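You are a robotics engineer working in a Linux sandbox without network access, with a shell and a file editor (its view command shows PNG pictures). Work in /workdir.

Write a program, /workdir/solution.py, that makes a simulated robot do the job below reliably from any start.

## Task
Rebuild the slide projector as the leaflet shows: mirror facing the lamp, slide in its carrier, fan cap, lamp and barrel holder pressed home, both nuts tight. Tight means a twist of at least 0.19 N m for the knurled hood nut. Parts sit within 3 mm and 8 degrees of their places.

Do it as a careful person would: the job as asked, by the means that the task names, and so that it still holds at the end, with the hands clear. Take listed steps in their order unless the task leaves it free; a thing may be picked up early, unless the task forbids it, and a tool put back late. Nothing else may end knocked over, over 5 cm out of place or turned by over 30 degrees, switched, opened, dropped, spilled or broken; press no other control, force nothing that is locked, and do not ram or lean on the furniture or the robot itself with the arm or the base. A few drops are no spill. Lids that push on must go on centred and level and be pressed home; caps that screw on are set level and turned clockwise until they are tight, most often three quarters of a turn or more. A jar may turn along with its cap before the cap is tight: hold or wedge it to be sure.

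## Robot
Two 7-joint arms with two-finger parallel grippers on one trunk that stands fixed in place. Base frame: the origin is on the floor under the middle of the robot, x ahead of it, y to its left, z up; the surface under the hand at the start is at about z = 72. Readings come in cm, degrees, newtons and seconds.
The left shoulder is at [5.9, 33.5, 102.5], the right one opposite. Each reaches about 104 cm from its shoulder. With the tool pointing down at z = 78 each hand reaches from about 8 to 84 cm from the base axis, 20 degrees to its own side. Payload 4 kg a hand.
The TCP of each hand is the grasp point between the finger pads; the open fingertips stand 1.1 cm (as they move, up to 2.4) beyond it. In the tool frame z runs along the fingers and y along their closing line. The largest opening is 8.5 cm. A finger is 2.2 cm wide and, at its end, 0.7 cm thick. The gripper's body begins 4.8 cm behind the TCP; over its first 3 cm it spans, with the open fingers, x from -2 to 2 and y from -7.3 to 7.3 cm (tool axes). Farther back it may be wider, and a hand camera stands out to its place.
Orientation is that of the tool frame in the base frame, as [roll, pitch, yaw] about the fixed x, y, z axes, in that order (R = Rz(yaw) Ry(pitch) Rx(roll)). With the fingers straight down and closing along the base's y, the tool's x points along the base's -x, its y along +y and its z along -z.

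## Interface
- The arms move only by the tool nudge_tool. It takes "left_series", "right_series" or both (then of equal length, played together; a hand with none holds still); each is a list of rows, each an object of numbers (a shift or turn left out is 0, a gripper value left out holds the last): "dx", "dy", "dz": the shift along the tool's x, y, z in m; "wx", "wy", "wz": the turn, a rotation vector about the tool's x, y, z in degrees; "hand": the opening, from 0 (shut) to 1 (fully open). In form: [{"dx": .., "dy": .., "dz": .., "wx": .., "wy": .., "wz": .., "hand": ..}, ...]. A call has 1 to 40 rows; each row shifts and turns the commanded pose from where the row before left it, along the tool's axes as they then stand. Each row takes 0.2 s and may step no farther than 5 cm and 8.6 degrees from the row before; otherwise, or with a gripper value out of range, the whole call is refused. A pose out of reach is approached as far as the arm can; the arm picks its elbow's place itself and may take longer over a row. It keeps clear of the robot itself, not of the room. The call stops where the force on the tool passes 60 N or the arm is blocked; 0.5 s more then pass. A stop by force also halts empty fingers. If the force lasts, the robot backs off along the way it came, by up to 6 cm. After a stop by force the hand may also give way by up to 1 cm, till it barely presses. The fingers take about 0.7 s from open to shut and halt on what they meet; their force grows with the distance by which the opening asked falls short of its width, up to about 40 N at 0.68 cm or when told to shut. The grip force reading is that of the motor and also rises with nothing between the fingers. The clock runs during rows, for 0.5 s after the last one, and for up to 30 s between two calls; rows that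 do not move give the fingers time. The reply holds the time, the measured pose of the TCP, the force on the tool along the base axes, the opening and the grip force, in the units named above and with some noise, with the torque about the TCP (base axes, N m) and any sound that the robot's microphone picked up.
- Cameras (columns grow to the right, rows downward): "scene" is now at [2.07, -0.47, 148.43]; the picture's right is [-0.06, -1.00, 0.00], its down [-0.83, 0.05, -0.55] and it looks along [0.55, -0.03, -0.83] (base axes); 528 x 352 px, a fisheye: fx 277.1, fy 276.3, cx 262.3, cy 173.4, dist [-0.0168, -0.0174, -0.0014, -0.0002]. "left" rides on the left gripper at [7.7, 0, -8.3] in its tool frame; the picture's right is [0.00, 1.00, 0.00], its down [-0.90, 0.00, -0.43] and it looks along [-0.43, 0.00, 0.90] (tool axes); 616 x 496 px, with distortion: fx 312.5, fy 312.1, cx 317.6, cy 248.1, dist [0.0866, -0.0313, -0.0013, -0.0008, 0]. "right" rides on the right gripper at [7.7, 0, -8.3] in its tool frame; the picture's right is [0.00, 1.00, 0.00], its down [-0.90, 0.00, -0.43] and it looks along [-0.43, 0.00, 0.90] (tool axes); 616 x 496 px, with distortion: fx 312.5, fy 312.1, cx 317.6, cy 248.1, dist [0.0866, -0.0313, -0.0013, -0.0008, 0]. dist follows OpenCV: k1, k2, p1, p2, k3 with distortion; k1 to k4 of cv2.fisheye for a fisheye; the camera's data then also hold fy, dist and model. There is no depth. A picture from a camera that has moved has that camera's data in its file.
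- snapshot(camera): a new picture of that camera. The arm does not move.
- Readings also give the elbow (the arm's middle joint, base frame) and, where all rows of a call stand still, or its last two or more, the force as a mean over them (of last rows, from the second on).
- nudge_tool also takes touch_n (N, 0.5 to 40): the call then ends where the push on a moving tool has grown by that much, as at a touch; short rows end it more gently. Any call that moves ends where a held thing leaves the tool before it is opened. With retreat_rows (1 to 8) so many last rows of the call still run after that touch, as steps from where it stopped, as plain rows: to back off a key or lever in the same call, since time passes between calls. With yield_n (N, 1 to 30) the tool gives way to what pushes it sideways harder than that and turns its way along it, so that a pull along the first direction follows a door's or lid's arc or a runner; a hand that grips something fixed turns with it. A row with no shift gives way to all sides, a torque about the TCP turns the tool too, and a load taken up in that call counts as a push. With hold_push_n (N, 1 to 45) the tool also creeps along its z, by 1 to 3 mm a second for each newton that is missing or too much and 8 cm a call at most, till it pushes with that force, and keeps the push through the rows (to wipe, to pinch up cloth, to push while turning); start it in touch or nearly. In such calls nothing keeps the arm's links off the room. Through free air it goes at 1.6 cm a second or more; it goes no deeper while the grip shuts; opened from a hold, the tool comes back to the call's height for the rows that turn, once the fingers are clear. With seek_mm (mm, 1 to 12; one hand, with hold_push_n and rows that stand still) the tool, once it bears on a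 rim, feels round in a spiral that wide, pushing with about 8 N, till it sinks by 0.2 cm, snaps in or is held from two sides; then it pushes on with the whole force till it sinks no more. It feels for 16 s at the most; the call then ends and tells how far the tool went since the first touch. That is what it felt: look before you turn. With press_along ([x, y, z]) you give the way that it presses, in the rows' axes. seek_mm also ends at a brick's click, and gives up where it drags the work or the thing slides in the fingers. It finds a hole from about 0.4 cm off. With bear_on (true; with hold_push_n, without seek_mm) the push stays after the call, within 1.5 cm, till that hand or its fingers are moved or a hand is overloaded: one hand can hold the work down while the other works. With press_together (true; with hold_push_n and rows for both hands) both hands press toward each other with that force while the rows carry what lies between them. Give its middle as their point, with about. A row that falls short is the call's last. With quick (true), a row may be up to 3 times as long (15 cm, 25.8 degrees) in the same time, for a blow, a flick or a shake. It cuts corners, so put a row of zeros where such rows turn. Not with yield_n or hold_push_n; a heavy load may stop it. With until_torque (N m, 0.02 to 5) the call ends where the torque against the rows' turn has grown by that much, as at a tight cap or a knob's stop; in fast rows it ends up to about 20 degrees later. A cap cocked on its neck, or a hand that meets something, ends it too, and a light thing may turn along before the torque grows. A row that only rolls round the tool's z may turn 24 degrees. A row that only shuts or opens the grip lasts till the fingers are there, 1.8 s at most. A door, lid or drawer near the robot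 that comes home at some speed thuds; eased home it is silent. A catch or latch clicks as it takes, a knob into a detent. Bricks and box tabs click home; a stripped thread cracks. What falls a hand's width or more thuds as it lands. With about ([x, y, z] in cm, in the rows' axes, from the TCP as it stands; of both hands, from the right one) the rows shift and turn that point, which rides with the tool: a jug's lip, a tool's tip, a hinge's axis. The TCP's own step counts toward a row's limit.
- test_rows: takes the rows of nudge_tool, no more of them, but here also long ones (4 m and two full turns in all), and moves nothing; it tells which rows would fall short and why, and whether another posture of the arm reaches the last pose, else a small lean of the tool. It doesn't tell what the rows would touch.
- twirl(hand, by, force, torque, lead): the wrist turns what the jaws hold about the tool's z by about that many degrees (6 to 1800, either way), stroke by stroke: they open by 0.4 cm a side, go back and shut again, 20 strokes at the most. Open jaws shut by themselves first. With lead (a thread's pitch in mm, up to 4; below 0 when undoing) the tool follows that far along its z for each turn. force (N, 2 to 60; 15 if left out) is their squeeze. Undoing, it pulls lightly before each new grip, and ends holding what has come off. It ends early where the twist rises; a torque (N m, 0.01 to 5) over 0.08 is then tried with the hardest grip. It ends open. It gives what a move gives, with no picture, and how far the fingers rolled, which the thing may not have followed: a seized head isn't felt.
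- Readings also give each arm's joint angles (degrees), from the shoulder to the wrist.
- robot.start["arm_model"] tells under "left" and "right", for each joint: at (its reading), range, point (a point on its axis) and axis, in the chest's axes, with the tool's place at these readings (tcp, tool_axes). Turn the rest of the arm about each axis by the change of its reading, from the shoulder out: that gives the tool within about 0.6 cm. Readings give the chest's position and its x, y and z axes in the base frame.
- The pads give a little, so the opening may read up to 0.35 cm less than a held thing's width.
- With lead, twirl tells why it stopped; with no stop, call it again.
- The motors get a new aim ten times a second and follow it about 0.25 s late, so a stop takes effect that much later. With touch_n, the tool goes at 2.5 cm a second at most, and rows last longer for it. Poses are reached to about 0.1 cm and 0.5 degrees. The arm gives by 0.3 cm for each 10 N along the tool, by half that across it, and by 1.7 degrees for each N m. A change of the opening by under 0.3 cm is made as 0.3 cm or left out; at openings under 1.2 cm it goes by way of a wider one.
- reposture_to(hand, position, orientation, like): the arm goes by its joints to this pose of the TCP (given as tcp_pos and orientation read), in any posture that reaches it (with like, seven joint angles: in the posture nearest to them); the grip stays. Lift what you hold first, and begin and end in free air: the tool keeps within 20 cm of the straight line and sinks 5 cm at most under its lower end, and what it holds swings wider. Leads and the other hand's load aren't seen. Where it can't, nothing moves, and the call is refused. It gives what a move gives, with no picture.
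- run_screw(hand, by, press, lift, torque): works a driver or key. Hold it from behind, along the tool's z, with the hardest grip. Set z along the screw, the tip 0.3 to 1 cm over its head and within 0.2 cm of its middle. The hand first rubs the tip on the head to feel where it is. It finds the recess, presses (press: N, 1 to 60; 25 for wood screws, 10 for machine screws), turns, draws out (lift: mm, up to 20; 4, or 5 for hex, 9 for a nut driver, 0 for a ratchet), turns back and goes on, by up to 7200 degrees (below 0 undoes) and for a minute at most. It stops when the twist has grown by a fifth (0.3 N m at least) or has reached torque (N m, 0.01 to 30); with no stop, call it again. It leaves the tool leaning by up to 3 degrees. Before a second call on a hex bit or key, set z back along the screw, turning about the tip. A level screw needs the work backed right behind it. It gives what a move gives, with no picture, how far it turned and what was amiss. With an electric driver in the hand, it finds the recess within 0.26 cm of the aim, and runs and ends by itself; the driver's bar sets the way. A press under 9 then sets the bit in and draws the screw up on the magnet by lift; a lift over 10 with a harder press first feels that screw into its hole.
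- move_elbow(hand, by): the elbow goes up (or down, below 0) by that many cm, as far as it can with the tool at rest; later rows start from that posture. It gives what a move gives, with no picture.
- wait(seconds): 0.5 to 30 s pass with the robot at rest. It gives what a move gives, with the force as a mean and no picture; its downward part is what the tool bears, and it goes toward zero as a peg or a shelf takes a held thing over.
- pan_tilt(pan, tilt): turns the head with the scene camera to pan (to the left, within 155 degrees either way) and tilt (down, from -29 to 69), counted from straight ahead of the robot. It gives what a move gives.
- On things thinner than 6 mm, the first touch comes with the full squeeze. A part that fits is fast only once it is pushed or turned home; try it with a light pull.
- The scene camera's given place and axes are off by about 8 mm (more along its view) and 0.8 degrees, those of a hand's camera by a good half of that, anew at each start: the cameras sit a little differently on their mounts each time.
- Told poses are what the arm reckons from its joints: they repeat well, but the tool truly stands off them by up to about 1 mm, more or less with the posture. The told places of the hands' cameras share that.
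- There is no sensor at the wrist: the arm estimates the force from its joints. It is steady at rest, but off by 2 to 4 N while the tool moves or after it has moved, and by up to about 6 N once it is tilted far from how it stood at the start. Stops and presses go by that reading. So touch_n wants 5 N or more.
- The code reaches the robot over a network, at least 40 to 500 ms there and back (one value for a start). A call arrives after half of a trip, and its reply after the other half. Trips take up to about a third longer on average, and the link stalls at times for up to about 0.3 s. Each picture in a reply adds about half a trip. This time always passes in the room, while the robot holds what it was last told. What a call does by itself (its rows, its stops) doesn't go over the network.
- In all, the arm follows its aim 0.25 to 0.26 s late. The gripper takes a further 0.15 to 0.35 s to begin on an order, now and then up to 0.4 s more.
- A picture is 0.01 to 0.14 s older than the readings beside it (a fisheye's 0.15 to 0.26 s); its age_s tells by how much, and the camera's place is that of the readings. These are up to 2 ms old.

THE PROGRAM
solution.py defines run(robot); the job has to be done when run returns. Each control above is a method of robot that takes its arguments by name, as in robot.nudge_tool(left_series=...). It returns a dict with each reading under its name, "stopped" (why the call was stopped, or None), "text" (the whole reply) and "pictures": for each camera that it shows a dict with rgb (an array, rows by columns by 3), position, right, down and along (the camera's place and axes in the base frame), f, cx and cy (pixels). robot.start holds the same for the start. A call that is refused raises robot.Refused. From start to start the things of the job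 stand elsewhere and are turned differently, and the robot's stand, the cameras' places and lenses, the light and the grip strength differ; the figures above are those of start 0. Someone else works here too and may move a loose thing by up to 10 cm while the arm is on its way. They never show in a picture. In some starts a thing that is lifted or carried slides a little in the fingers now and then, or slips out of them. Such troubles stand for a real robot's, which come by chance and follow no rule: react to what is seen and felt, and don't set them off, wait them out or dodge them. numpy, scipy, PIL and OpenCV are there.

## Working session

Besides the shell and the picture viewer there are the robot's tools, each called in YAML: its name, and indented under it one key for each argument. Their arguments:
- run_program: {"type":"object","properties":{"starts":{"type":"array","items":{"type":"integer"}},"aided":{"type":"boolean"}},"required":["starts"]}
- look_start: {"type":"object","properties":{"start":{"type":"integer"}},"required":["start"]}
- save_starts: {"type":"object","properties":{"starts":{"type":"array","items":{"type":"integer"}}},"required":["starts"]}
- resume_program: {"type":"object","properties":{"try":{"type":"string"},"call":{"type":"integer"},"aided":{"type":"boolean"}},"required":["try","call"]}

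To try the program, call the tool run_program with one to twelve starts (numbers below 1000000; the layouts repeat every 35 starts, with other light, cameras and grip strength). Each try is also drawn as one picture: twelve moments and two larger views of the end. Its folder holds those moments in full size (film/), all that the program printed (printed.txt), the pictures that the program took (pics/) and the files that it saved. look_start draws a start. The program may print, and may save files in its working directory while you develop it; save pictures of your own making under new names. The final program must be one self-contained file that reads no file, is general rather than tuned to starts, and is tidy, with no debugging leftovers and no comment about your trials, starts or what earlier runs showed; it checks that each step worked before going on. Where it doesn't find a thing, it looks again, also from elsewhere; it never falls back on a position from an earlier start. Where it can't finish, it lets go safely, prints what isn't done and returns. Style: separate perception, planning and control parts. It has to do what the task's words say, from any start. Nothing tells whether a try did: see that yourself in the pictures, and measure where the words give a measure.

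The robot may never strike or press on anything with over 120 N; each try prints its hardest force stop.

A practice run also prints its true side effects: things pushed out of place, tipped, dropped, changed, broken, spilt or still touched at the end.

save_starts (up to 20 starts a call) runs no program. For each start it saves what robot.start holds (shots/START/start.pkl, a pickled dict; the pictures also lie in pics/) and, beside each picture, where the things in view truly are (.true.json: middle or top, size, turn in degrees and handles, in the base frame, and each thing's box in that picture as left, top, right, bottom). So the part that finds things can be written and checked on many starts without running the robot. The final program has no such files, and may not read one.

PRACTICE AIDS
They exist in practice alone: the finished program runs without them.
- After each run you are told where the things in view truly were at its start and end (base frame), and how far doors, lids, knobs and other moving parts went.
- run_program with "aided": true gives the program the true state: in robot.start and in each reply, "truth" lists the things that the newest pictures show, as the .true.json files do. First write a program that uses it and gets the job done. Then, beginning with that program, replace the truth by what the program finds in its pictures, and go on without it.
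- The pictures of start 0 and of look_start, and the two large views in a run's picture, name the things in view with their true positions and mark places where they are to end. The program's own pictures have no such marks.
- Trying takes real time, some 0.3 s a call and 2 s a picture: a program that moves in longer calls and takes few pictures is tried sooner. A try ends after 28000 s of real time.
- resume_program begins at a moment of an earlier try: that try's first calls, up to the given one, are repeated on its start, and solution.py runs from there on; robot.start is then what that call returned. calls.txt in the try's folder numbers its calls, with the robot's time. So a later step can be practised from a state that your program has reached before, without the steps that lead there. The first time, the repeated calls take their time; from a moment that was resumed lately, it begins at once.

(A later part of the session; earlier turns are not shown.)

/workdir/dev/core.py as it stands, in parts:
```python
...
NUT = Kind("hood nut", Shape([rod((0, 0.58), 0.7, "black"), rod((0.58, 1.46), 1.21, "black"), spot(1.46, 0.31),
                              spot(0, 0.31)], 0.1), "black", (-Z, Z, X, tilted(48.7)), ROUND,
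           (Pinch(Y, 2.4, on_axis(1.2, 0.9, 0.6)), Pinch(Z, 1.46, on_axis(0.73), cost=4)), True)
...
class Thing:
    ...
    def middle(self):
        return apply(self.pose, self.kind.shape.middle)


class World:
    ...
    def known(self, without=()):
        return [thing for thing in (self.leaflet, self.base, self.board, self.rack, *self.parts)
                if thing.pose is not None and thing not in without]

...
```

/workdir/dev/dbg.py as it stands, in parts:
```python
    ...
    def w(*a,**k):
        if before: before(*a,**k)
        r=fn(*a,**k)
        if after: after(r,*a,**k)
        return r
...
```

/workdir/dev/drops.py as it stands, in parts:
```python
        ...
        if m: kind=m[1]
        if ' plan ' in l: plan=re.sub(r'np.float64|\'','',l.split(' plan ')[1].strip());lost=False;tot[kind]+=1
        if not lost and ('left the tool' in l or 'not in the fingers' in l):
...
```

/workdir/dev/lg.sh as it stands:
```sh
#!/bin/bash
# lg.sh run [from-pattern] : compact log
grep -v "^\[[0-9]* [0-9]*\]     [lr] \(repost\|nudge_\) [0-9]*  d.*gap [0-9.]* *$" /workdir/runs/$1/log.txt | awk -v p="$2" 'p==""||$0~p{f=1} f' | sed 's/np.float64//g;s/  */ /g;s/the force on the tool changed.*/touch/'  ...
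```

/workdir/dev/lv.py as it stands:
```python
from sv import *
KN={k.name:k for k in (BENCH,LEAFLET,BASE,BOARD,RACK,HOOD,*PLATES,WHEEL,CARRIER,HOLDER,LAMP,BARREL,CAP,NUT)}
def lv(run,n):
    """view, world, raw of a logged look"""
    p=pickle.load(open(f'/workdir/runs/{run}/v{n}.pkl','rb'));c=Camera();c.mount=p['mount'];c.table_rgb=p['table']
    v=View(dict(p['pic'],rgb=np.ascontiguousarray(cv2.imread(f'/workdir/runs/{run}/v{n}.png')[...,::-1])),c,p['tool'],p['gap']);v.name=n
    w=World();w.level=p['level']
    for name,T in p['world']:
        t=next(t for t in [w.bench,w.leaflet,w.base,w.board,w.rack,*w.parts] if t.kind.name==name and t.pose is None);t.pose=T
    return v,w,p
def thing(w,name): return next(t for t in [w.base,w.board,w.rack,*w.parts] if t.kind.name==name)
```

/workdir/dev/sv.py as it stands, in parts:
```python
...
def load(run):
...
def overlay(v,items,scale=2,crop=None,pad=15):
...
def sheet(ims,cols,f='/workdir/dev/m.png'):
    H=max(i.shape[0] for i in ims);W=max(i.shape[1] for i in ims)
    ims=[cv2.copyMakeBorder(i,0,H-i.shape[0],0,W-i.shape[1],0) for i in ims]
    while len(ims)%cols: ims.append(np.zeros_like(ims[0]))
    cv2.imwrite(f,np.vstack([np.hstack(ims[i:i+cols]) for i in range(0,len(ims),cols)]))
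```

```bash
cd /workdir; for r in 28 29; do echo "### $r"; grep " rack \| search " runs/026_start$r/log.txt | head -17 | sed 's/  */ /g' | cut -c1-150; dev/lg.sh 026_start$r "== steel" 160 | grep -v "base sup\|nudge_" | head -24; done
```

```text
### 28
[26 42] search projector base sup 0.68 seen 7645 col 0.59 ft 1.0 m 0.73 [ 59.46 -13.15 72. -0.13 0.06 -89.92]
[26 42] search hood sup 0.77 seen 2604 col 0.79 ft 1.0 m 0.83 [ 73.8 10.28 72.07 0.08 -0.35 -86.24]
[45 90] search parts board sup 0.79 seen 2954 col 0.76 ft 1.0 m 0.85 [ 67.41 -39.55 72.02 0.06 -0.26 -83.63]
[45 90] search lens rack sup 0.58 seen 3346 col 0.53 ft 1.0 m 0.59 [57.89 16.38 71.88 0.08 -0.08 89.84]
[45 90] search hood sup 0.77 seen 2649 col 0.79 ft 1.0 m 0.82 [ 73.79 10.27 72.06 0.05 -0.35 -86.24]
[45 90] rack green heat filter sup 0.65 seen 864 col 0.40 ft 1.0 m 0.55
[45 90] rack brass-framed lens sup 0.72 seen 803 col 0.48 ft 1.0 m 0.66
[45 90] rack mirror sup 0.57 seen 635 col -0.10 ft 1.0 m 0.21
[45 90] rack slide sup 0.58 seen 723 col 0.25 ft 1.0 m 0.40
[45 90] rack steel-framed lens sup 0.59 seen 777 col -0.02 ft 1.0 m 0.26
[45 90] search fan wheel sup 0.75 seen 1514 col 0.49 ft 1.0 m 0.71 [71.44 -6.78 71.99 0.53 -0.04 19.63]
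[45 90] search slide carrier sup 0.84 seen 450 col 0.38 ft 1.0 m 0.65 [ 42.89 -42. 71.95 -0.56 0.23 7.67]
[45 90] search barrel holder sup 0.89 seen 324 col 0.50 ft 1.0 m 0.75 [ 74.22 -43.08 73.9 116.9 23.47 -114.68]
[45 90] search lamp sup 0.70 seen 704 col 0.63 ft 1.0 m 0.71 [ 48.25 -15.98 73.14 68.68 70.81 -67.25]
[45 90] search lens barrel sup 0.60 seen 592 col 0.69 ft 0.9 m 0.55 [ 48.67 -46.35 73.36 44.85 64.66 -58.59]
[45 90] search fan cap sup 0.72 seen 243 col 0.81 ft 1.0 m 0.64 [ 71.5 -19.63 72.06 -1.5 -2.33 -0.16]
[45 90] search hood nut sup 0.91 seen 335 col 0.46 ft 1.0 m 0.74 [ 50.54 -30.63 71.97 3.45 -2.3 -0.12]
[293 536] == steel-framed lens real 339
[301 553] refine [298, 301] sup 0.43 seen 1181 col 0.02 ft 1.0 m 0.21 [ 0.09 -0.04 0.04 -1.14 0.13 -0.15]
[301 553] located steel-framed lens [ 58.05 16.44 75.53 0. 0. -90.12] off goal [-1.41 33.53 -2.95] 0.1 true-fit [-0.15 -3.14 0.17]
[301 553] plan True ('right', (2.8), (5.0), 'lean 0 cam +0.0 hd 90', 'lean 0 cam -0.0 hd 90')
[301 553] - grasp
[305 566] refine [305] sup 0.45 seen 496 col -0.32 ft 1.0 m 0.07 [-0.04 -0.03 -0.01 -0.37 0.09 -0.19]
[312 576] hand v312 sup 0.34 seen 783 col -0.07 ft 1.0 m 0.14 [ 0.08 -0.01 0.05 0.04 -0.02 -0.05] true-fit [-0.11 -3.17 -4.24]
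[312 576] - insert
[317 582] hand v317 sup 0.45 seen 773 col 0.36 ft 1.0 m 0.36 [-0.01 -0. -0.01 0.07 -5.93 -0.08] true-fit [ -1.55 30.35 -10.35]
[320 585] hand v320 sup 0.46 seen 780 col 0.30 ft 1.0 m 0.34 [-0. 0. -0. 0.05 -0.01 -0.06] true-fit [-1.61 30.47 -6.05]
[323 590] part in base frame [ 3.89 -0.01 6.31 -0.09 -0.28 0.06]
[323 590] - let_go
[325 593] == steel-framed lens real 366
[332 606] refine [329, 332] sup 0.38 seen 968 col -0.12 ft 1.0 m 0.14 [-0.14 -0.16 0.19 5.68 -0.05 -0.06]
[332 606] refine [329, 332] sup 0.62 seen 6976 col 0.39 ft 1.0 m 0.55 [ 0.01 0.01 -0.03 -0.01 -0.01 0.02]
[332 606] rack steel-framed lens sup 0.40 seen 130 col 0.59 ft 1.0 m 0.30
[332 606] near sup 0.04 seen 299 col 0.80 ft 1.0 m 0.04 [ 59.95 -35.16 75.36 -0.4 0.08 90.35]
[332 606] near sup 0.51 seen 62 col 0.66 ft 0.2 m 0.06 [56.98 20.04 73.21 -1.62 1.2 90.3 ]
[332 606] near sup 0.05 seen 187 col 0.44 ft 1.0 m 0.03 [ 74.52 -60.74 72. 58.07 -75.56 60.82]
[332 606] near sup 0.34 seen 253 col 0.61 ft 0.9 m 0.27 [ 62.91 -45.05 74.46 -1.09 -0.09 91.67]
[332 606] search steel-framed lens sup 0.34 seen 253 col 0.61 ft 0.9 m 0.27 [ 62.91 -45.05 74.46 -1.09 -0.09 91.67]
[357 641] rack steel-framed lens sup 0.21 seen 803 col -0.49 ft 1.0 m 0.00
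[357 641] search steel-framed lens sup 0.76 seen 694 col -0.13 ft 1.0 m 0.26 [ 57.96 13.3 75.69 0.82 -0.49 -89.43]
[363 652] refine [360, 363] sup 0.82 seen 1045 col -0.08 ft 1.0 m 0.33 [-0.04 0.02 0. 0.08 0.85 -0.62]
### 29
[26 43] search projector base sup 0.72 seen 8385 col 0.64 ft 1.0 m 0.79 [ 54.48 -13.21 71.94 0. -0.06 -89.97]
[26 43] search hood sup 0.70 seen 2674 col 0.84 ft 1.0 m 0.76 [ 71.95 18.24 72.04 -0.43 0.24 165.88]
[45 93] search parts board sup 0.81 seen 3238 col 0.76 ft 1.0 m 0.87 [ 60.2 -39.06 71.98 0.02 -0.28 -92.86]
[45 93] search lens rack sup 0.54 seen 3679 col 0.46 ft 1.0 m 0.51 [51.51 16.19 71.97 0.15 0.46 86.25]
[45 93] search hood sup 0.71 seen 2659 col 0.84 ft 1.0 m 0.76 [ 71.94 18.2 72.06 -0.47 0.32 165.84]
[45 93] rack green heat filter sup 0.57 seen 816 col 0.41 ft 1.0 m 0.48
[45 93] rack brass-framed lens sup 0.70 seen 765 col 0.49 ft 1.0 m 0.64
[45 93] rack mirror sup 0.48 seen 589 col -0.10 ft 1.0 m 0.18
[45 93] rack slide sup 0.61 seen 654 col 0.39 ft 1.0 m 0.49
[45 93] rack steel-framed lens sup 0.59 seen 719 col -0.03 ft 1.0 m 0.25
[45 93] search fan wheel sup 0.74 seen 1468 col 0.50 ft 1.0 m 0.71 [71.95 -5.64 71.95 0.89 -0.08 -3.15]
[45 93] search slide carrier sup 0.84 seen 630 col 0.39 ft 1.0 m 0.68 [ 74.96 -34.37 72.11 -0.88 -1.34 165.75]
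[45 93] search barrel holder sup 0.76 seen 529 col 0.39 ft 1.0 m 0.61 [ 47.8 -49.98 72.76 19.15 89.38 -18.66]
[45 93] search lamp sup 0.85 seen 560 col 0.71 ft 1.0 m 0.84 [ 41.02 -20.95 73.15 -1.49 90.22 1.76]
[45 93] search lens barrel sup 0.86 seen 738 col 0.46 ft 1.0 m 0.76 [ 52.56 -33.63 74.91 -122.85 4.18 125.08]
[45 93] search fan cap sup 0.70 seen 197 col 0.82 ft 1.0 m 0.59 [40.94 1.63 72.02 -2.71 3.5 -0.19]
[45 93] search hood nut sup 0.88 seen 307 col 0.50 ft 1.0 m 0.73 [ 39.6 -16.15 71.95 1.86 0.42 0.12]
[335 625] == steel-framed lens real 376
[343 641] refine [340, 343] sup 0.42 seen 1066 col 0.02 ft 1.0 m 0.21 [ 0.17 -0.1 -0.05 -0.67 0.29 -0.11]
[343 641] refine [340, 343] sup 0.61 seen 3845 col 0.40 ft 1.0 m 0.54 [-0.03 -0.01 0.06 0.17 0.3 -0.13]
[343 641] rack steel-framed lens sup 0.44 seen 1132 col 0.03 ft 1.0 m 0.22
[349 650] refine [346, 349] sup 0.39 seen 1005 col 0.12 ft 1.0 m 0.23 [-0.1 -0.1 -0.01 -3.63 0.14 0.19]
[349 650] refine [346, 349] sup 0.59 seen 3753 col 0.40 ft 1.0 m 0.52 [-0.03 0.02 0.07 0.33 0.34 -0.1 ]
[349 650] rack steel-framed lens sup 0.43 seen 1131 col 0.03 ft 1.0 m 0.22
[349 650] near sup 0.02 seen 240 col 0.41 ft 0.2 m 0.00 [ 63.91 -12.6 73.31 -0.59 -0.79 120.08]
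[349 650] near sup 0.27 seen 511 col 0.20 ft 1.0 m 0.17 [61.79 26.74 74.81 -1.93 2.67 68.7 ]
[349 650] near sup 0.36 seen 1146 col 0.18 ft 1.0 m 0.23 [ 51.43 14.83 75.58 2.3 -89.66 -7.51]
[349 650] near sup 0.00 seen 0 col 0.00 ft 1.0 m 0.00 None
[349 650] search steel-framed lens sup 0.36 seen 1146 col 0.18 ft 1.0 m 0.23 [ 51.43 14.83 75.58 2.3 -89.66 -7.51]
[374 682] rack steel-framed lens sup 0.57 seen 750 col -0.21 ft 1.0 m 0.16
[381 698] refine [378, 381] sup 0.42 seen 1009 col 0.06 ft 1.0 m 0.22 [ 0.12 -0.04 0. -0.78 0.7 -0.7 ]
[381 698] refine [378, 381] sup 0.60 seen 3835 col 0.41 ft 1.0 m 0.54 [-0.05 0.01 0.07 0.35 0.43 -0.16]
[381 698] rack steel-framed lens sup 0.41 seen 1132 col 0.04 ft 1.0 m 0.21
[381 698] near sup 0.01 seen 253 col 0.46 ft 0.2 m 0.00 [ 64.45 -12.23 73.26 -0.02 -0.02 119.97]
[381 698] near sup 0.41 seen 1184 col 0.14 ft 1.0 m 0.25 [ 51.37 14.44 75.7 122.34 -13.92 -125.26]
[381 698] near sup 0.29 seen 499 col 0.16 ft 1.0 m 0.17 [61.83 26.83 74.62 1.75 -2.63 69.49]
[381 698] near sup 0.00 seen 0 col 0.00 ft 1.0 m 0.00 None
[381 698] search steel-framed lens sup 0.41 seen 1184 col 0.14 ft 1.0 m 0.25 [ 51.37 14.44 75.7 122.34 -13.92 -125.26]
[418 745] rack steel-framed lens sup 0.51 seen 839 col 0.18 ft 1.0 m 0.33
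[425 760] refine [422, 425] sup 0.41 seen 1062 col 0.10 ft 1.0 m 0.23 [-0.05 -0.04 -0.07 -3.54 0.33 0.35]
[425 760] refine [422, 425] sup 0.61 seen 3838 col 0.42 ft 1.0 m 0.55 [-0.03 -0. 0.09 0.25 0.27 -0.14]
```

```bash
cd /workdir; grep "search hood nut" runs/026_start26/log.txt | sed 's/  */ /g' | cut -c1-150; dev/lg.sh 026_start26 "" 160 | grep -B12 -m1 "SETBACK" | grep -v "TEXT\|twirl"; echo; grep -n "SETBACK\|stopped\|== " runs/026_start29/log.txt | cut -c1-100 | tail -42 | head -32
```

```text
[45 110] search hood nut sup 0.77 seen 214 col 0.25 ft 1.0 m 0.45 [ 79.64 -24.33 72.96 -1.16 3.77 -0.09]
[45 110] search hood nut sup 0.44 seen 212 col 0.22 ft 1.0 m 0.24 [ 80.5 -33.21 72.74 63.58 59.99 -75.59]
[478 1200] search hood nut sup 0.45 seen 452 col 0.24 ft 1.0 m 0.29 [ 80.09 -33.96 71.79 11.18 5.75 0.04]
[503 1242] search hood nut sup 0.34 seen 222 col 0.32 ft 1.0 m 0.22 [ 44.97 -1.73 73.25 -129.09 2.82 123.04]
[509 1257] search hood nut sup 0.34 seen 263 col 0.19 ft 1.0 m 0.19 [52.45 3.18 73.19 -1.84 94.27 2.25]
[546 1321] search hood nut sup 0.24 seen 124 col 0.56 ft 1.0 m 0.17 [ 93.85 -24.98 73.18 -0.43 90.56 0.38]
[478 1200] near sup 0.72 seen 31 col 0.36 ft 0.2 m 0.04 [ 67.32 -37.24 72.75 -2.33 -0.15 0.3 ]
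[478 1200] near sup 0.25 seen 127 col 0.44 ft 1.0 m 0.16 [ 100.63 -48.57 73.3 -170.71 0.02 3.82]
[478 1200] search hood nut sup 0.45 seen 452 col 0.24 ft 1.0 m 0.29 [ 80.09 -33.96 71.79 11.18 5.75 0.04]
[503 1242] search hood nut sup 0.34 seen 222 col 0.32 ft 1.0 m 0.22 [ 44.97 -1.73 73.25 -129.09 2.82 123.04]
[509 1257] refine [506, 509] sup 0.23 seen 477 col -0.19 ft 0.9 m 0.06 [-0.15 -0.16 0.41 -0.05 5.24 -0.64]
[509 1257] near sup 0.17 seen 471 col 0.17 ft 0.9 m 0.10 [ 44.41 -2.79 72.58 112.84 2.76 -139.34]
[509 1257] near sup 0.28 seen 441 col 0.16 ft 1.0 m 0.16 [ 44.1 -2.75 73.16 119.16 16.11 -119.13]
[509 1257] near sup 0.34 seen 263 col 0.19 ft 1.0 m 0.19 [52.45 3.18 73.19 -1.84 94.27 2.25]
[509 1257] near sup 0.71 seen 11 col 0.13 ft 1.0 m 0.07 [ 77.62 -15.46 73.02 80.87 61.47 -80.14]
[509 1257] near sup 0.00 seen 0 col 0.00 ft 1.0 m 0.00 None
[509 1257] search hood nut sup 0.34 seen 263 col 0.19 ft 1.0 m 0.19 [52.45 3.18 73.19 -1.84 94.27 2.25]
[546 1321] search hood nut sup 0.24 seen 124 col 0.56 ft 1.0 m 0.17 [ 93.85 -24.98 73.18 -0.43 90.56 0.38]
[546 1321] !! SETBACK there is no place to look at the hood nut from

415:[425 760] !! SETBACK the steel-framed lens is not to be found
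418:[426 762] == steel-framed lens real 436
465:[502 876] !! SETBACK the steel-framed lens is not to be found
468:[503 879] == steel-framed lens real 484
520:[585 999] !! SETBACK the steel-framed lens is not to be found
523:[586 1001] == steel-framed lens real 533
570:[662 1110] !! SETBACK the steel-framed lens is not to be found
573:[663 1112] == steel-framed lens real 578
625:[745 1235] !! SETBACK the steel-framed lens is not to be found
628:[746 1237] == steel-framed lens real 627
675:[822 1349] !! SETBACK the steel-framed lens is not to be found
678:[823 1352] == steel-framed lens real 672
725:[899 1463] !! SETBACK the steel-framed lens is not to be found
728:[900 1465] == steel-framed lens real 717
775:[976 1575] !! SETBACK the steel-framed lens is not to be found
778:[977 1578] == steel-framed lens real 763
820:[1032 1665] == steel-framed lens real 803
826:[1039 1681] == hood real 811
859:[1069 1738] == hood real 837
865:[1076 1753] == hood nut real 842
899:[1106 1966]       TEXT ['fingers rolled: 512.0', 'strokes: 5', 'stopped: the twist at the wrist 
907:[1110 1984] == hood nut real 968
925:[1128 2008] !! SETBACK the right arm stopped on its way
930:[1130 2011] !! SETBACK the right arm stopped on its way
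936:[1133 2016] == hood nut real 984
957:[1153 2040] !! SETBACK the right arm stopped on its way
961:[1155 2043] == hood nut real 998
963:[1156 2045] !! SETBACK there is no place to look at the hood nut from
966:[1157 2046] == hood nut real 999
967:[1157 2046] !! SETBACK there is no place to look at the hood nut from
970:[1158 2048] == hood nut real 1000
971:[1158 2048] !! SETBACK there is no place to look at the hood nut from
```

```bash
cd /workdir; dev/lg.sh 026_start29 "^.1110 " 230 | head -42; cd dev; cat > t.py <<'E'
from lv import *
ims=[]
for run,ns in (('026_start28',(298,301,360,363)),('026_start26',(475,478))):
    for n in ns:
        try: v,w,p=lv(run,n)
        except Exception as e: print(e);continue
        t=thing(w,'steel-framed lens') if '28' in run else [t for t in w.parts if t.kind is NUT][1]
        ims.append(overlay(v,[(t.kind.shape,t.pose)],crop=400,pad=70))
sheet(ims,4)
E
python3 t.py
```

```text
[1110 1984] == hood nut real 968
[1117 1996] refine [1114, 1117] sup 0.78 seen 468 col 0.30 ft 1.0 m 0.56 [ 0.02 0.22 0.02 2.58 0.15 -0.21]
[1117 1996] located hood nut [ 57.91 -2.06 82.87 0. 0. -135.2 ] off goal [0. 0.31 0.04] 0.1 true-fit [-0.01 -0.04 -0. ]
[1117 1996] plan True ('right', (0.7), (2.4), 'lean 0 cam +0.0 hd 60', 'lean 0 cam -0.0 hd 45')
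[1117 1996] - grasp
[1120 1998] refine [1120] sup 0.78 seen 231 col 0.43 ft 1.0 m 0.57 [ 0. -0.01 0. -0.07 0.13 -0.03]
[1122 2002] r nudge_ 4 {'touch_n': 12} d [ 0.02 -0.07 -4.78] miss [ 0. -0.03 -0.03 -0.17 0.1 0.13] F [-1. -1.2 3.3] gap 3.63 
[1123 2003] r nudge_ 5 {'touch_n': 7} d [-0.03 0.04 -1.17] miss [-0.03 0.01 -0. -0.17 0.1 0.13] F [-0.6 -0.3 0.4] gap 3.63 
[1127 2007] hand v1127 sup 0.58 seen 258 col 0.57 ft 1.0 m 0.50 [ 0.01 -0. 0. -0. 0.02 -0. ] true-fit [-0.01 -0. 0.01]
[1127 2007] - insert
[1128 2008] r nudge_ 3 d [-0.19 0.52 -0.34] miss [-0.62 0.15 -3.61 -0.66 2.36 1.25] F [ 1.4 3.9 -14.7] gap 2.33 the arm was blocked; the commanded pose is now the measured stops so far=1
[1128 2008] !! SETBACK the right arm stopped on its way
[1128 2008] - clear_hand
[1129 2010] r nudge_ 3 d [-0.42 -0.76 2. ] miss [-0.42 -0.76 -2. -1.18 2.38 -0.25] F [ 1.1 -2.6 -20.4] gap 2.33 stops so far=1
[1129 2010] - set_down
[1130 2011] r nudge_ 1 d [-0.43 0. 1.3 ] miss [-0.43 0. -2.7 -0.55 2.46 0.06] F [ 2.3 0.7 -18.2] gap 2.33 the arm was blocked; the commanded pose is now the measured stops so far=2
[1130 2011] !! SETBACK the right arm stopped on its way
[1131 2013] r nudge_ 9 {'touch_n': 12} d [ 0. 0.71 -2.26] miss [ 0. 0.71 10.21 0.66 -0.76 0.31] F [ -0.6 1.8 -16. ] gap 2.36 touch
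[1131 2013] part in base frame [-11. 1.59 13.3 -5.43 -4.14 -43.54]
[1131 2013] - let_go
[1132 2014] r nudge_ 1 d [0.04 0.01 0.17] miss [ 0.04 0.01 0.17 -0.07 -0.07 0.01] F [0.9 0. 1.5] gap 3.13 stops so far=2
[1133 2016] r nudge_ 4 d [-0.04 -0.06 5.94] miss [ 0. -0.05 0.11 -0.07 -0.07 0.11] F [ 1.7 -1. -1.5] gap 3.13 stops so far=2
[1133 2016] == hood nut real 984
[1134 2017] r nudge_ 1 d [ 0.01 -0.01 -0.01] miss [ 0.01 -0.06 0.1 -0.07 0.07 0. ] F [ 1.8 -0.8 -0.8] gap 8.53 stops so far=2
[1135 2018] r nudge_ 3 d [-0.62 -0.68 -0.48] miss [ 0. -0.06 0.04 -0.14 -0.04 -0.01] F [ 0.4 -2.4 -0.8] gap 8.53 stops so far=2
[1138 2024] r repost 0 d [ 1.52 0.01 -0.22] miss [ 0.01 0.03 -0.09 0.09 -0.05 -0.02] F [-0.8 -0.5 -1. ] gap 8.53 stops so far=2
[1140 2025] refine [1137, 1140] sup 0.19 seen 482 col -0.46 ft 0.1 m 0.00 [ 0.08 0.33 0.5 10.51 4.19 -0.76]
[1140 2025] near sup 0.77 seen 420 col 0.37 ft 1.0 m 0.59 [56.2 -1.44 82.87 -0.35 0.67 0.32]
[1140 2025] located hood nut [56.21 -1.43 82.87 -0. 0. 0.32] off goal [-1.7 0.94 0.04] 0.1 true-fit [-0.01 0.03 0. ]
[1140 2025] plan True ('right', (0.8), (2.4), 'lean 0 cam -0.0 hd -30', 'lean 0 cam -0.0 hd 15')
[1140 2025] - grasp
[1141 2027] r nudge_ 2 d [-1.14 1.56 -1.83] miss [0.01 0. 0.01 0.1 0.17 0.18] F [ 1.1 -2.1 0.6] gap 8.53 stops so far=2
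[1143 2028] refine [1143] sup 0.82 seen 230 col 0.29 ft 1.0 m 0.51 [ 0. 0.01 0.01 0.05 0.06 -0.01]
[1144 2030] r nudge_ 1 d [ 0.01 -0.01 -0.01] miss [ 0.01 -0.01 -0.01 0.1 0.17 0.18] F [ 1.2 -2.1 0.6] gap 3.6 stops so far=2
[1145 2032] r nudge_ 4 {'touch_n': 12} d [-0.03 0.01 -4.82] miss [-0.03 -0. -0.05 0.1 0.17 0.2 ] F [ 0.3 -2.2 0.2] gap 3.6 stops so far=2
[1146 2034] r nudge_ 5 {'touch_n': 7} d [-0.02 -0.01 -1.22] miss [-0.05 -0.01 -0.07 0.1 0.17 0.2 ] F [ 1.2 -1.1 0.5] gap 3.6 stops so far=2
[1147 2035] r nudge_ 1 d [0.02 0.02 0.03] miss [-0.03 0.01 -0.04 0.1 0.17 0.1 ] F [ 2.1 0.1 -0.1] gap 2.39 stops so far=2
[1148 2036] r nudge_ 3 d [-0.26 -0.65 2.48] miss [-0.29 -0.64 -1.56 -0.46 1.41 0.01] F [ 1. -5. -21.3] gap 2.45 stops so far=2
[1150 2037] hand v1150 sup 0.71 seen 298 col 0.33 ft 1.0 m 0.49 [ 0.1 -0.02 0.07 -0. -0. 0. ] true-fit [-0.02 0.06 0.03]
[1150 2037] - insert
[1151 2038] r nudge_ 1 d [-0.34 -0.08 1.03] miss [-0.34 -0.08 -1.46 -0.6 1.16 -0.27] F [ -2.3 -5.1 -24.2] gap 2.45 stops so far=2
[1152 2039] r repost 0 d [ 0.14 -0.26 0.82] miss [-0.2 -0.34 -0.64 -0.18 0.68 -0.09] F [ -1.6 -2.8 -20.5] gap 2.45 stops so far=2
```

View /workdir/dev/m.png

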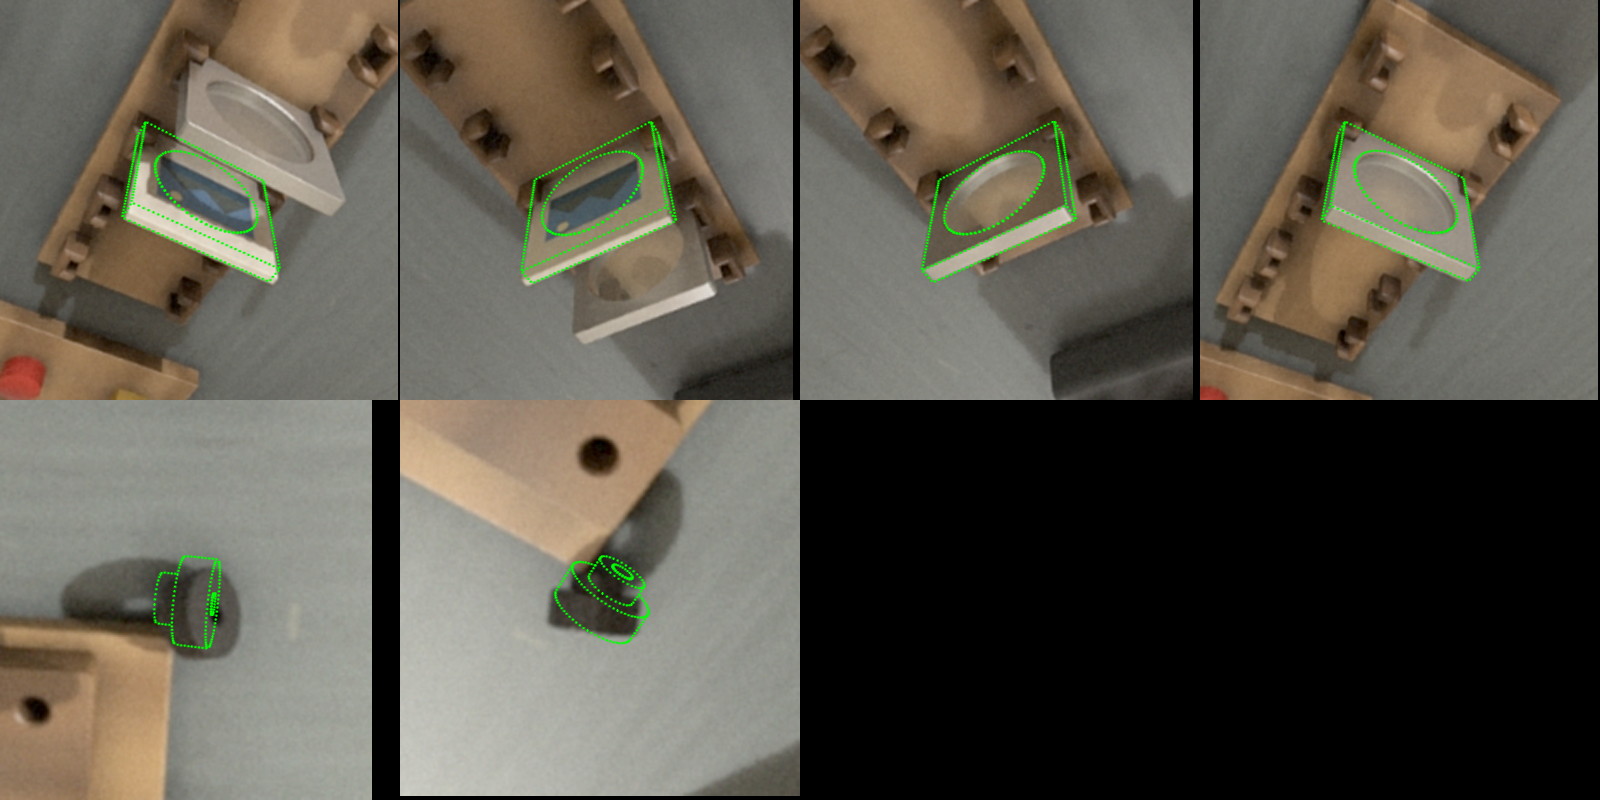

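```bash
cd /workdir; F='s/np.float64//g;s/  */ /g;s/the force on the tool changed.*/touch/'; sed "$F" runs/026_start29/log.txt | awk -F'[[ ]' '$2>=1097 && $2<=1110' | cut -c1-260; python3 - <<'E'
import pickle
for n in (1073,1076,1094,1097,1100,1114,1117):
    try: print(n,[(t['name'],t['centre'],t['yaw']) for t in pickle.load(open(f'runs/026_start29/v{n}.pkl','rb'))['truth'] if t['name'] in('lamp hood','projector base')])
    except Exception as e: pass
print([t for t in pickle.load(open(f'runs/026_start26/v475.pkl','rb'))['truth'] if 'nut' in t['name']])
E
```

```text
[1097 1782] hand v1097 sup 0.70 seen 254 col 0.40 ft 1.0 m 0.51 [-0. 0. -0. -0. -0.01 0. ] true-fit [0.02 0.03 0.09]
[1097 1782] base sup 0.83 seen 477 col 0.00 ft 1.0 m 0.37 [ 0.02 -0.11 -0.01 -0. 0. 0.01]
[1098 1784] r nudge_ 2 {'touch_n': 12} d [ 0.02 -0.17 -2.91] miss [-0.01 -0.04 -0.07 -0.03 -0.23 0.19] F [ 0.5 -0.4 0.6] gap 2.39 
[1100 1784] hand v1100 sup 0.68 seen 258 col 0.42 ft 1.0 m 0.51 [ 0. -0. 0. -0.01 -0.01 0. ] true-fit [-0.02 -0.01 0.1 ]
[1100 1784] base sup 0.88 seen 896 col 0.00 ft 1.0 m 0.41 [ 0.01 -0.01 -0.01 0. 0. 0.01]
[1101 1786] r nudge_ 1 d [ 0. 0. -0.63] miss [-0. -0.02 0.01 0.03 -0.3 0.17] F [ 2.1 -1.5 1.1] gap 2.39 
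[1102 1787] r nudge_ 8 {'touch_n': 7} d [-0.04 0.21 -0.82] miss [-0.04 0.19 1.09 0.1 -0.23 0.17] F [-0.1 0. -1.6] gap 2.39 touch
[1102 1787] part in base frame [-11.2 3.37 11.64 0.18 0.19 -44.83]
[1103 1790] r nudge_ 12 {'hold_push_n': 14} d [ 0. 0.05 -0.14] miss None F [-3.7 -1.5 14.2] gap 2.39 right_mean force=[-3.27, -1.08, 12.67]
[1104 1853] r twirl 0 {'by': 1080, 'force': 15, 'torque': 0.28, 'lead': 1.0} d [ 0.14 0.07 -0.16] miss None F [-0.2 -0.6 0.5] gap 3.56 fingers rolled=920.0 strokes=6
[1104 1853] TEXT ['fingers rolled: 920.0', 'strokes: 6']
[1105 1913] r twirl 0 {'by': 1080, 'force': 15, 'torque': 0.28, 'lead': 1.0} d [-0.06 -0.01 -0.21] miss None F [-0.1 0.3 0. ] gap 3.56 fingers rolled=710.0 strokes=5
[1105 1913] TEXT ['fingers rolled: 710.0', 'strokes: 5']
[1106 1966] r twirl 0 {'by': 1080, 'force': 15, 'torque': 0.28, 'lead': 1.0} d [-0.03 -0.03 -0.08] miss None F [ 1.8 -1.1 -1.3] gap 3.53 the twist at the wrist rose to the torque asked for fingers rolled=512.0 strokes=5
[1106 1966] TEXT ['fingers rolled: 512.0', 'strokes: 5', 'stopped: the twist at the wrist rose to the torque asked for']
[1107 1981] r twirl 0 {'by': 60, 'force': 15, 'torque': 0.45, 'lead': 1.0} d [0.02 0.14 0.01] miss None F [ 0.4 -0.8 -0.1] gap 3.56 fingers rolled=60.0 strokes=2
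[1107 1981] TEXT ['fingers rolled: 60.0', 'strokes: 2']
[1108 1982] r nudge_ 1 d [ 0. 0. -0.01] miss [ 0. 0. -0.01 0.01 0.1 -0. ] F [ 0.4 -0.7 -0.1] gap 3.56 
[1108 1982] part in base frame [-11.35 3.46 11.05 -0.38 -1.17 172.97]
[1108 1982] - let_go
[1109 1982] r nudge_ 1 d [-0.01 0. 0. ] miss [-0.01 0. -0.01 0.01 0.1 -0. ] F [ 0.5 -0.7 0. ] gap 3.56 
[1110 1984] r nudge_ 4 d [-0.04 -0.04 6.03] miss [-0.05 -0.04 0.02 0. 0. 0. ] F [-0.3 -2.5 -1.1] gap 3.56 
[1110 1984] == hood nut real 968
1073 [('lamp hood', [54.5, -9.0, 79.9], -90.0), ('projector base', [54.3, -13.2, 77.9], -90.0)]
1076 [('lamp hood', [54.5, -9.0, 79.9], -90.0), ('projector base', [54.3, -13.2, 77.9], -90.0)]
1097 [('lamp hood', [54.5, -9.0, 79.9], -90.0), ('projector base', [54.3, -13.2, 77.9], -90.0)]
1100 [('lamp hood', [54.5, -9.0, 79.9], -90.0), ('projector base', [54.3, -13.2, 77.9], -90.0)]
1114 [('lamp hood', [54.6, -9.0, 79.9], -90.0), ('projector base', [54.4, -13.1, 77.9], -90.0)]
1117 [('lamp hood', [54.6, -9.0, 79.9], -90.0), ('projector base', [54.4, -13.1, 77.9], -90.0)]
[{'name': 'knurled hood nut', 'centre': [62.9, 12.8, 83.6], 'size': [2.4, 2.4, 1.5], 'yaw': -110.0, 'tilt': 0, 'foot_top_z': [82.9, 84.4]}, {'name': 'knurled hood nut', 'centre': [80.1, -34.2, 73.1], 'size': [2.4, 2.4, 1.5], 'yaw': 30.0, 'tilt': 58, 'foot_top_z': [71.5, 74.8]}]
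```

```bash
cd /workdir; dev/lg.sh 026_start27 "== lamp" 190 | awk '/== mirror/{exit} {print}' | grep "located\|plan\|SETB\|touch$\|refine \[[0-9]*\]" | head -32; echo; dev/lg.sh 026_start31 "== hood real" 190 | grep "located\|plan\|SETB\|touch$\|refine \[[0-9]*\]" | head -9
```

```text
[137 285] located lamp [ 85.21 -28.36 73.33 69.57 68.27 -67.24] off goal [ 30.83 -35.82 -5.21] 90.1 true-fit [-0.04 -0.04 -0.13]
[137 285] plan True ('right', (11.3), (2.3), 'lean 37 cam -0.5 hd -77', 'lean 60 cam +0.9 hd 110')
[140 314] refine [140] sup 0.12 seen 436 col -0.90 ft 1.0 m 0.00 [ 0.23 0.31 0.04 0.11 0.01 -0.87]
[140 314] !! SETBACK the lamp is no longer where it was
[155 359] located lamp [ 74.53 -25.44 73.21 -36.87 86.82 -52.08] off goal [ 22.38 -31.01 -5.34] 92.3 true-fit [-0.09 -0.04 -0.01]
[155 359] plan False ('right', (7.9), (2.3), 'lean 3 cam -0.0 hd -11', 'lean 15 cam +0.0 hd 45')
[159 396] refine [159] sup 0.82 seen 406 col 0.57 ft 1.0 m 0.77 [ 0.01 0.01 0.05 -0.01 0.22 -0.18]
[161 401] r nudge_ 4 {'touch_n': 12} d [ 0.44 0. -3.87] miss [ 0.45 -0.01 0.88 0.47 -0.6 -0.21] F [ 0.6 -0.5 0.7] gap 2.84 touch
[161 401] !! SETBACK the fingers met something above the lamp
[170 429] located lamp [ 74.53 -25.46 73.24 -37.89 86.58 -53.09] off goal [ 22.37 -31.04 -5.3 ] 92.0 true-fit [-0.09 -0.02 -0.04]
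[170 429] plan False ('right', (10.0), (2.3), 'lean 2 cam +0.0 hd 169', 'lean 15 cam -0.0 hd -135')
[174 476] refine [174] sup 0.71 seen 576 col 0.67 ft 1.0 m 0.71 [-0.02 0.01 0.02 0.28 0.85 -0.2 ]
[177 483] r nudge_ 9 {'touch_n': 7} d [ 0.15 0.05 -0.11] miss [ 0.59 -0.01 2.07 0.7 -1.15 -0.15] F [ 0.2 -0.8 1.1] gap 2.84 touch
[177 483] !! SETBACK the fingers met something above the lamp
[186 506] located lamp [ 74.52 -25.45 73.23 -38.05 86.53 -53.2 ] off goal [ 22.37 -31.03 -5.32] 92.0 true-fit [-0.08 -0.03 -0.03]
[186 506] plan False ('right', (19.3), (2.3), 'lean 2 cam -0.0 hd -11', 'lean 15 cam +0.0 hd 45')
[190 542] refine [190] sup 0.83 seen 405 col 0.57 ft 1.0 m 0.77 [ 0. 0.03 0.04 0.01 0.18 -0.24]
[193 548] r nudge_ 9 {'touch_n': 7} d [ 0.28 0.04 -0.12] miss [ 0.64 -0.03 2.01 0.8 -1.17 -0.44] F [ 0.3 -1. 1.5] gap 2.81 touch
[193 548] !! SETBACK the fingers met something above the lamp
[202 575] located lamp [ 74.51 -25.48 73.22 -38.27 86.41 -53.12] off goal [ 22.36 -31.05 -5.33] 92.0 true-fit [-0.08 -0.01 -0.02]
[202 575] plan False ('right', (21.6), (2.3), 'lean 2 cam -0.0 hd 170', 'lean 15 cam -0.0 hd -135')
[206 620] refine [206] sup 0.73 seen 577 col 0.67 ft 1.0 m 0.73 [ 0.02 -0.01 0.02 0.33 0.88 -0.09]
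[209 626] r nudge_ 9 {'touch_n': 7} d [ 0.12 0.01 -0.11] miss [ 0.51 -0.02 2.04 0.8 -1.27 -0.29] F [0.5 0.9 0.9] gap 2.84 touch
[209 626] !! SETBACK the fingers met something above the lamp
[218 650] located lamp [ 74.53 -25.5 73.2 95.13 40. 86.54] off goal [ 22.38 -31.07 -5.35] 92.5 true-fit [-0.1 -0.09 0. ]
[218 650] plan False ('right', (14.4), (2.3), 'lean 4 cam -0.0 hd -10', 'lean 15 cam +0.0 hd 45')
[222 685] refine [222] sup 0.82 seen 405 col 0.57 ft 1.0 m 0.76 [-0. 0.03 0.04 -0.04 0.19 0.14]
[236 707] r nudge_ 5 {'touch_n': 7} d [ 0.02 -0.03 -0.69] miss [-0.01 -0.02 0.37 -0.26 -0.03 -0.04] F [ 1.4 -1.2 1.9] gap 2.29 touch
[245 731] located lamp [ 36.92 -1.77 73.25 -92.74 -82.07 -123.6 ] off goal [-15.87 -5.3 -5.3 ] 116.0 true-fit [-0.04 -0.05 -0.05]
[245 731] plan True ('right', (6.7), (2.3), 'lean 30 cam +0.5 hd -134', 'lean 60 cam -0.9 hd -50')
[248 750] refine [248] sup 0.81 seen 515 col 0.63 ft 1.0 m 0.80 [ 0.05 0.05 -0.06 0.1 -0.15 -0.07]
[256 760] !! SETBACK the right arm stopped on its way

[360 670] located hood [ 74.62 22.5 72.12 -0. 0. -90.92] off goal [15.08 16.42 -2.92] 1.0 true-fit [-0.02 0.01 -0.12]
[360 670] plan True ('left', (0.6), (5.6), 'lean 0 cam -0.0 hd -1', 'lean 0 cam -0.0 hd 0')
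[363 676] refine [363] sup 0.64 seen 1658 col 0.76 ft 1.0 m 0.68 [-0.01 -0.07 0. -0.77 0.11 0.06]
[366 682] l nudge_ 5 {'touch_n': 7} d [ 0. 0.08 -0.02] miss [ 0.01 0.02 1.35 0.4 -0.31 -0.04] F [ 0.3 0.5 -0.1] gap 6.8 touch
[366 682] !! SETBACK the fingers met something above the hood
[374 692] located hood [ 77.55 28.32 72.09 0. 0. -89.7 ] off goal [18.01 22.24 -2.95] 0.3 true-fit [ 0.05 -0.01 -0.09]
[374 692] plan True ('left', (2.4), (5.6), 'lean 15 cam -0.3 hd -180', 'lean 15 cam -0.3 hd -180')
[377 708] refine [377] sup 0.70 seen 1802 col 0.81 ft 1.0 m 0.74 [-0. 0.07 -0.03 0.54 -0.06 0.11]
[403 752] located hood [ 59.58 6.03 75.17 0. -0. -89.98] off goal [ 0.07 -0.09 0.14] 0.1 true-fit [ 0.02 -0.03 -0.17]
```

```bash
cd /workdir/dev; cat > t.py <<'E'
from lv import *
ims=[]
for n in (152,155,159):
    try: v,w,p=lv('026_start27',n)
    except Exception as e: print(e);continue
    ims.append(overlay(v,[(t.kind.shape,t.pose) for t in w.known() if np.linalg.norm(t.middle[:2]-(74.5,-27))<16],scale=1.2))
print([(t['name'],t['centre'],t['yaw']) for t in p['truth']]);print([(t.kind.name,t.middle.round(1)) for t in w.known()])
sheet(ims,2)
E
python3 t.py
```

```text
[('lamp mirror', [56.3, 32.4, 75.7], -112.0), ('brass-framed lens', [52.8, 23.8, 75.7], -112.0), ('green heat filter', [57.4, 35.3, 75.7], -112.0), ('steel-framed lens', [54.0, 26.6, 75.7], -112.0), ('fan wheel', [54.5, 11.8, 77.4], 135.0), ('slide carrier', [67.8, 9.4, 74.3], 48.0), ('colour slide', [55.1, 29.5, 75.7], -112.0), ('lens barrel', [76.6, -20.8, 74.2], 102.0), ('lamp hood', [71.1, 27.1, 76.9], -87.0), ('fan cap', [54.5, 11.8, 79.3], 76.0), ('projector lamp', [76.7, -25.9, 73.2], 79.0), ('barrel holder', [63.0, -35.1, 73.2], -90.0), ('knurled hood nut', [71.5, -8.0, 72.7], 76.0), ('knurled hood nut',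 [88.1, -26.6, 72.7], -52.0), ('projector parts board', [61.0, -24.2, 73.4], -90.0), ('projector leaflet', [88.2, -0.3, 85.3], -89.0)]
[('leaflet', array([88.5, -0.1, 85.2])), ('projector base', array([54.3,  1.8, 78. ])), ('parts board', array([ 61.1, -24.2,  73.3])), ('lens rack', array([55.1, 29.4, 73.2])), ('hood', array([71., 27., 77.])), ('green heat filter', array([57.4, 35.1, 75.7])), ('brass-framed lens', array([52.7, 23.7, 75.7])), ('mirror', array([56.2, 32.3, 75.6])), ('slide', array([55. , 29.4, 75.7])), ('steel-framed lens', array([53.9, 26.5, 75.6])), ('fan wheel', array([54.4, 11.8, 77.3])), ('slide carrier', array([67.7,  9.4, 74.5])), ('barrel holder', array([ 63. , -35.2,  73.3])), ('lamp', array([ 76.8, -25.9,  73.2])), ('lens barrel', array([ 76.3, -20.5,  75. ])), ('fan cap', array([54.4, 11.8, 79.2])), ('hood nut', array([71.4, -8. , 72.7])), ('hood nut', array([ 88.2, -26.6,  72.7]))]
```

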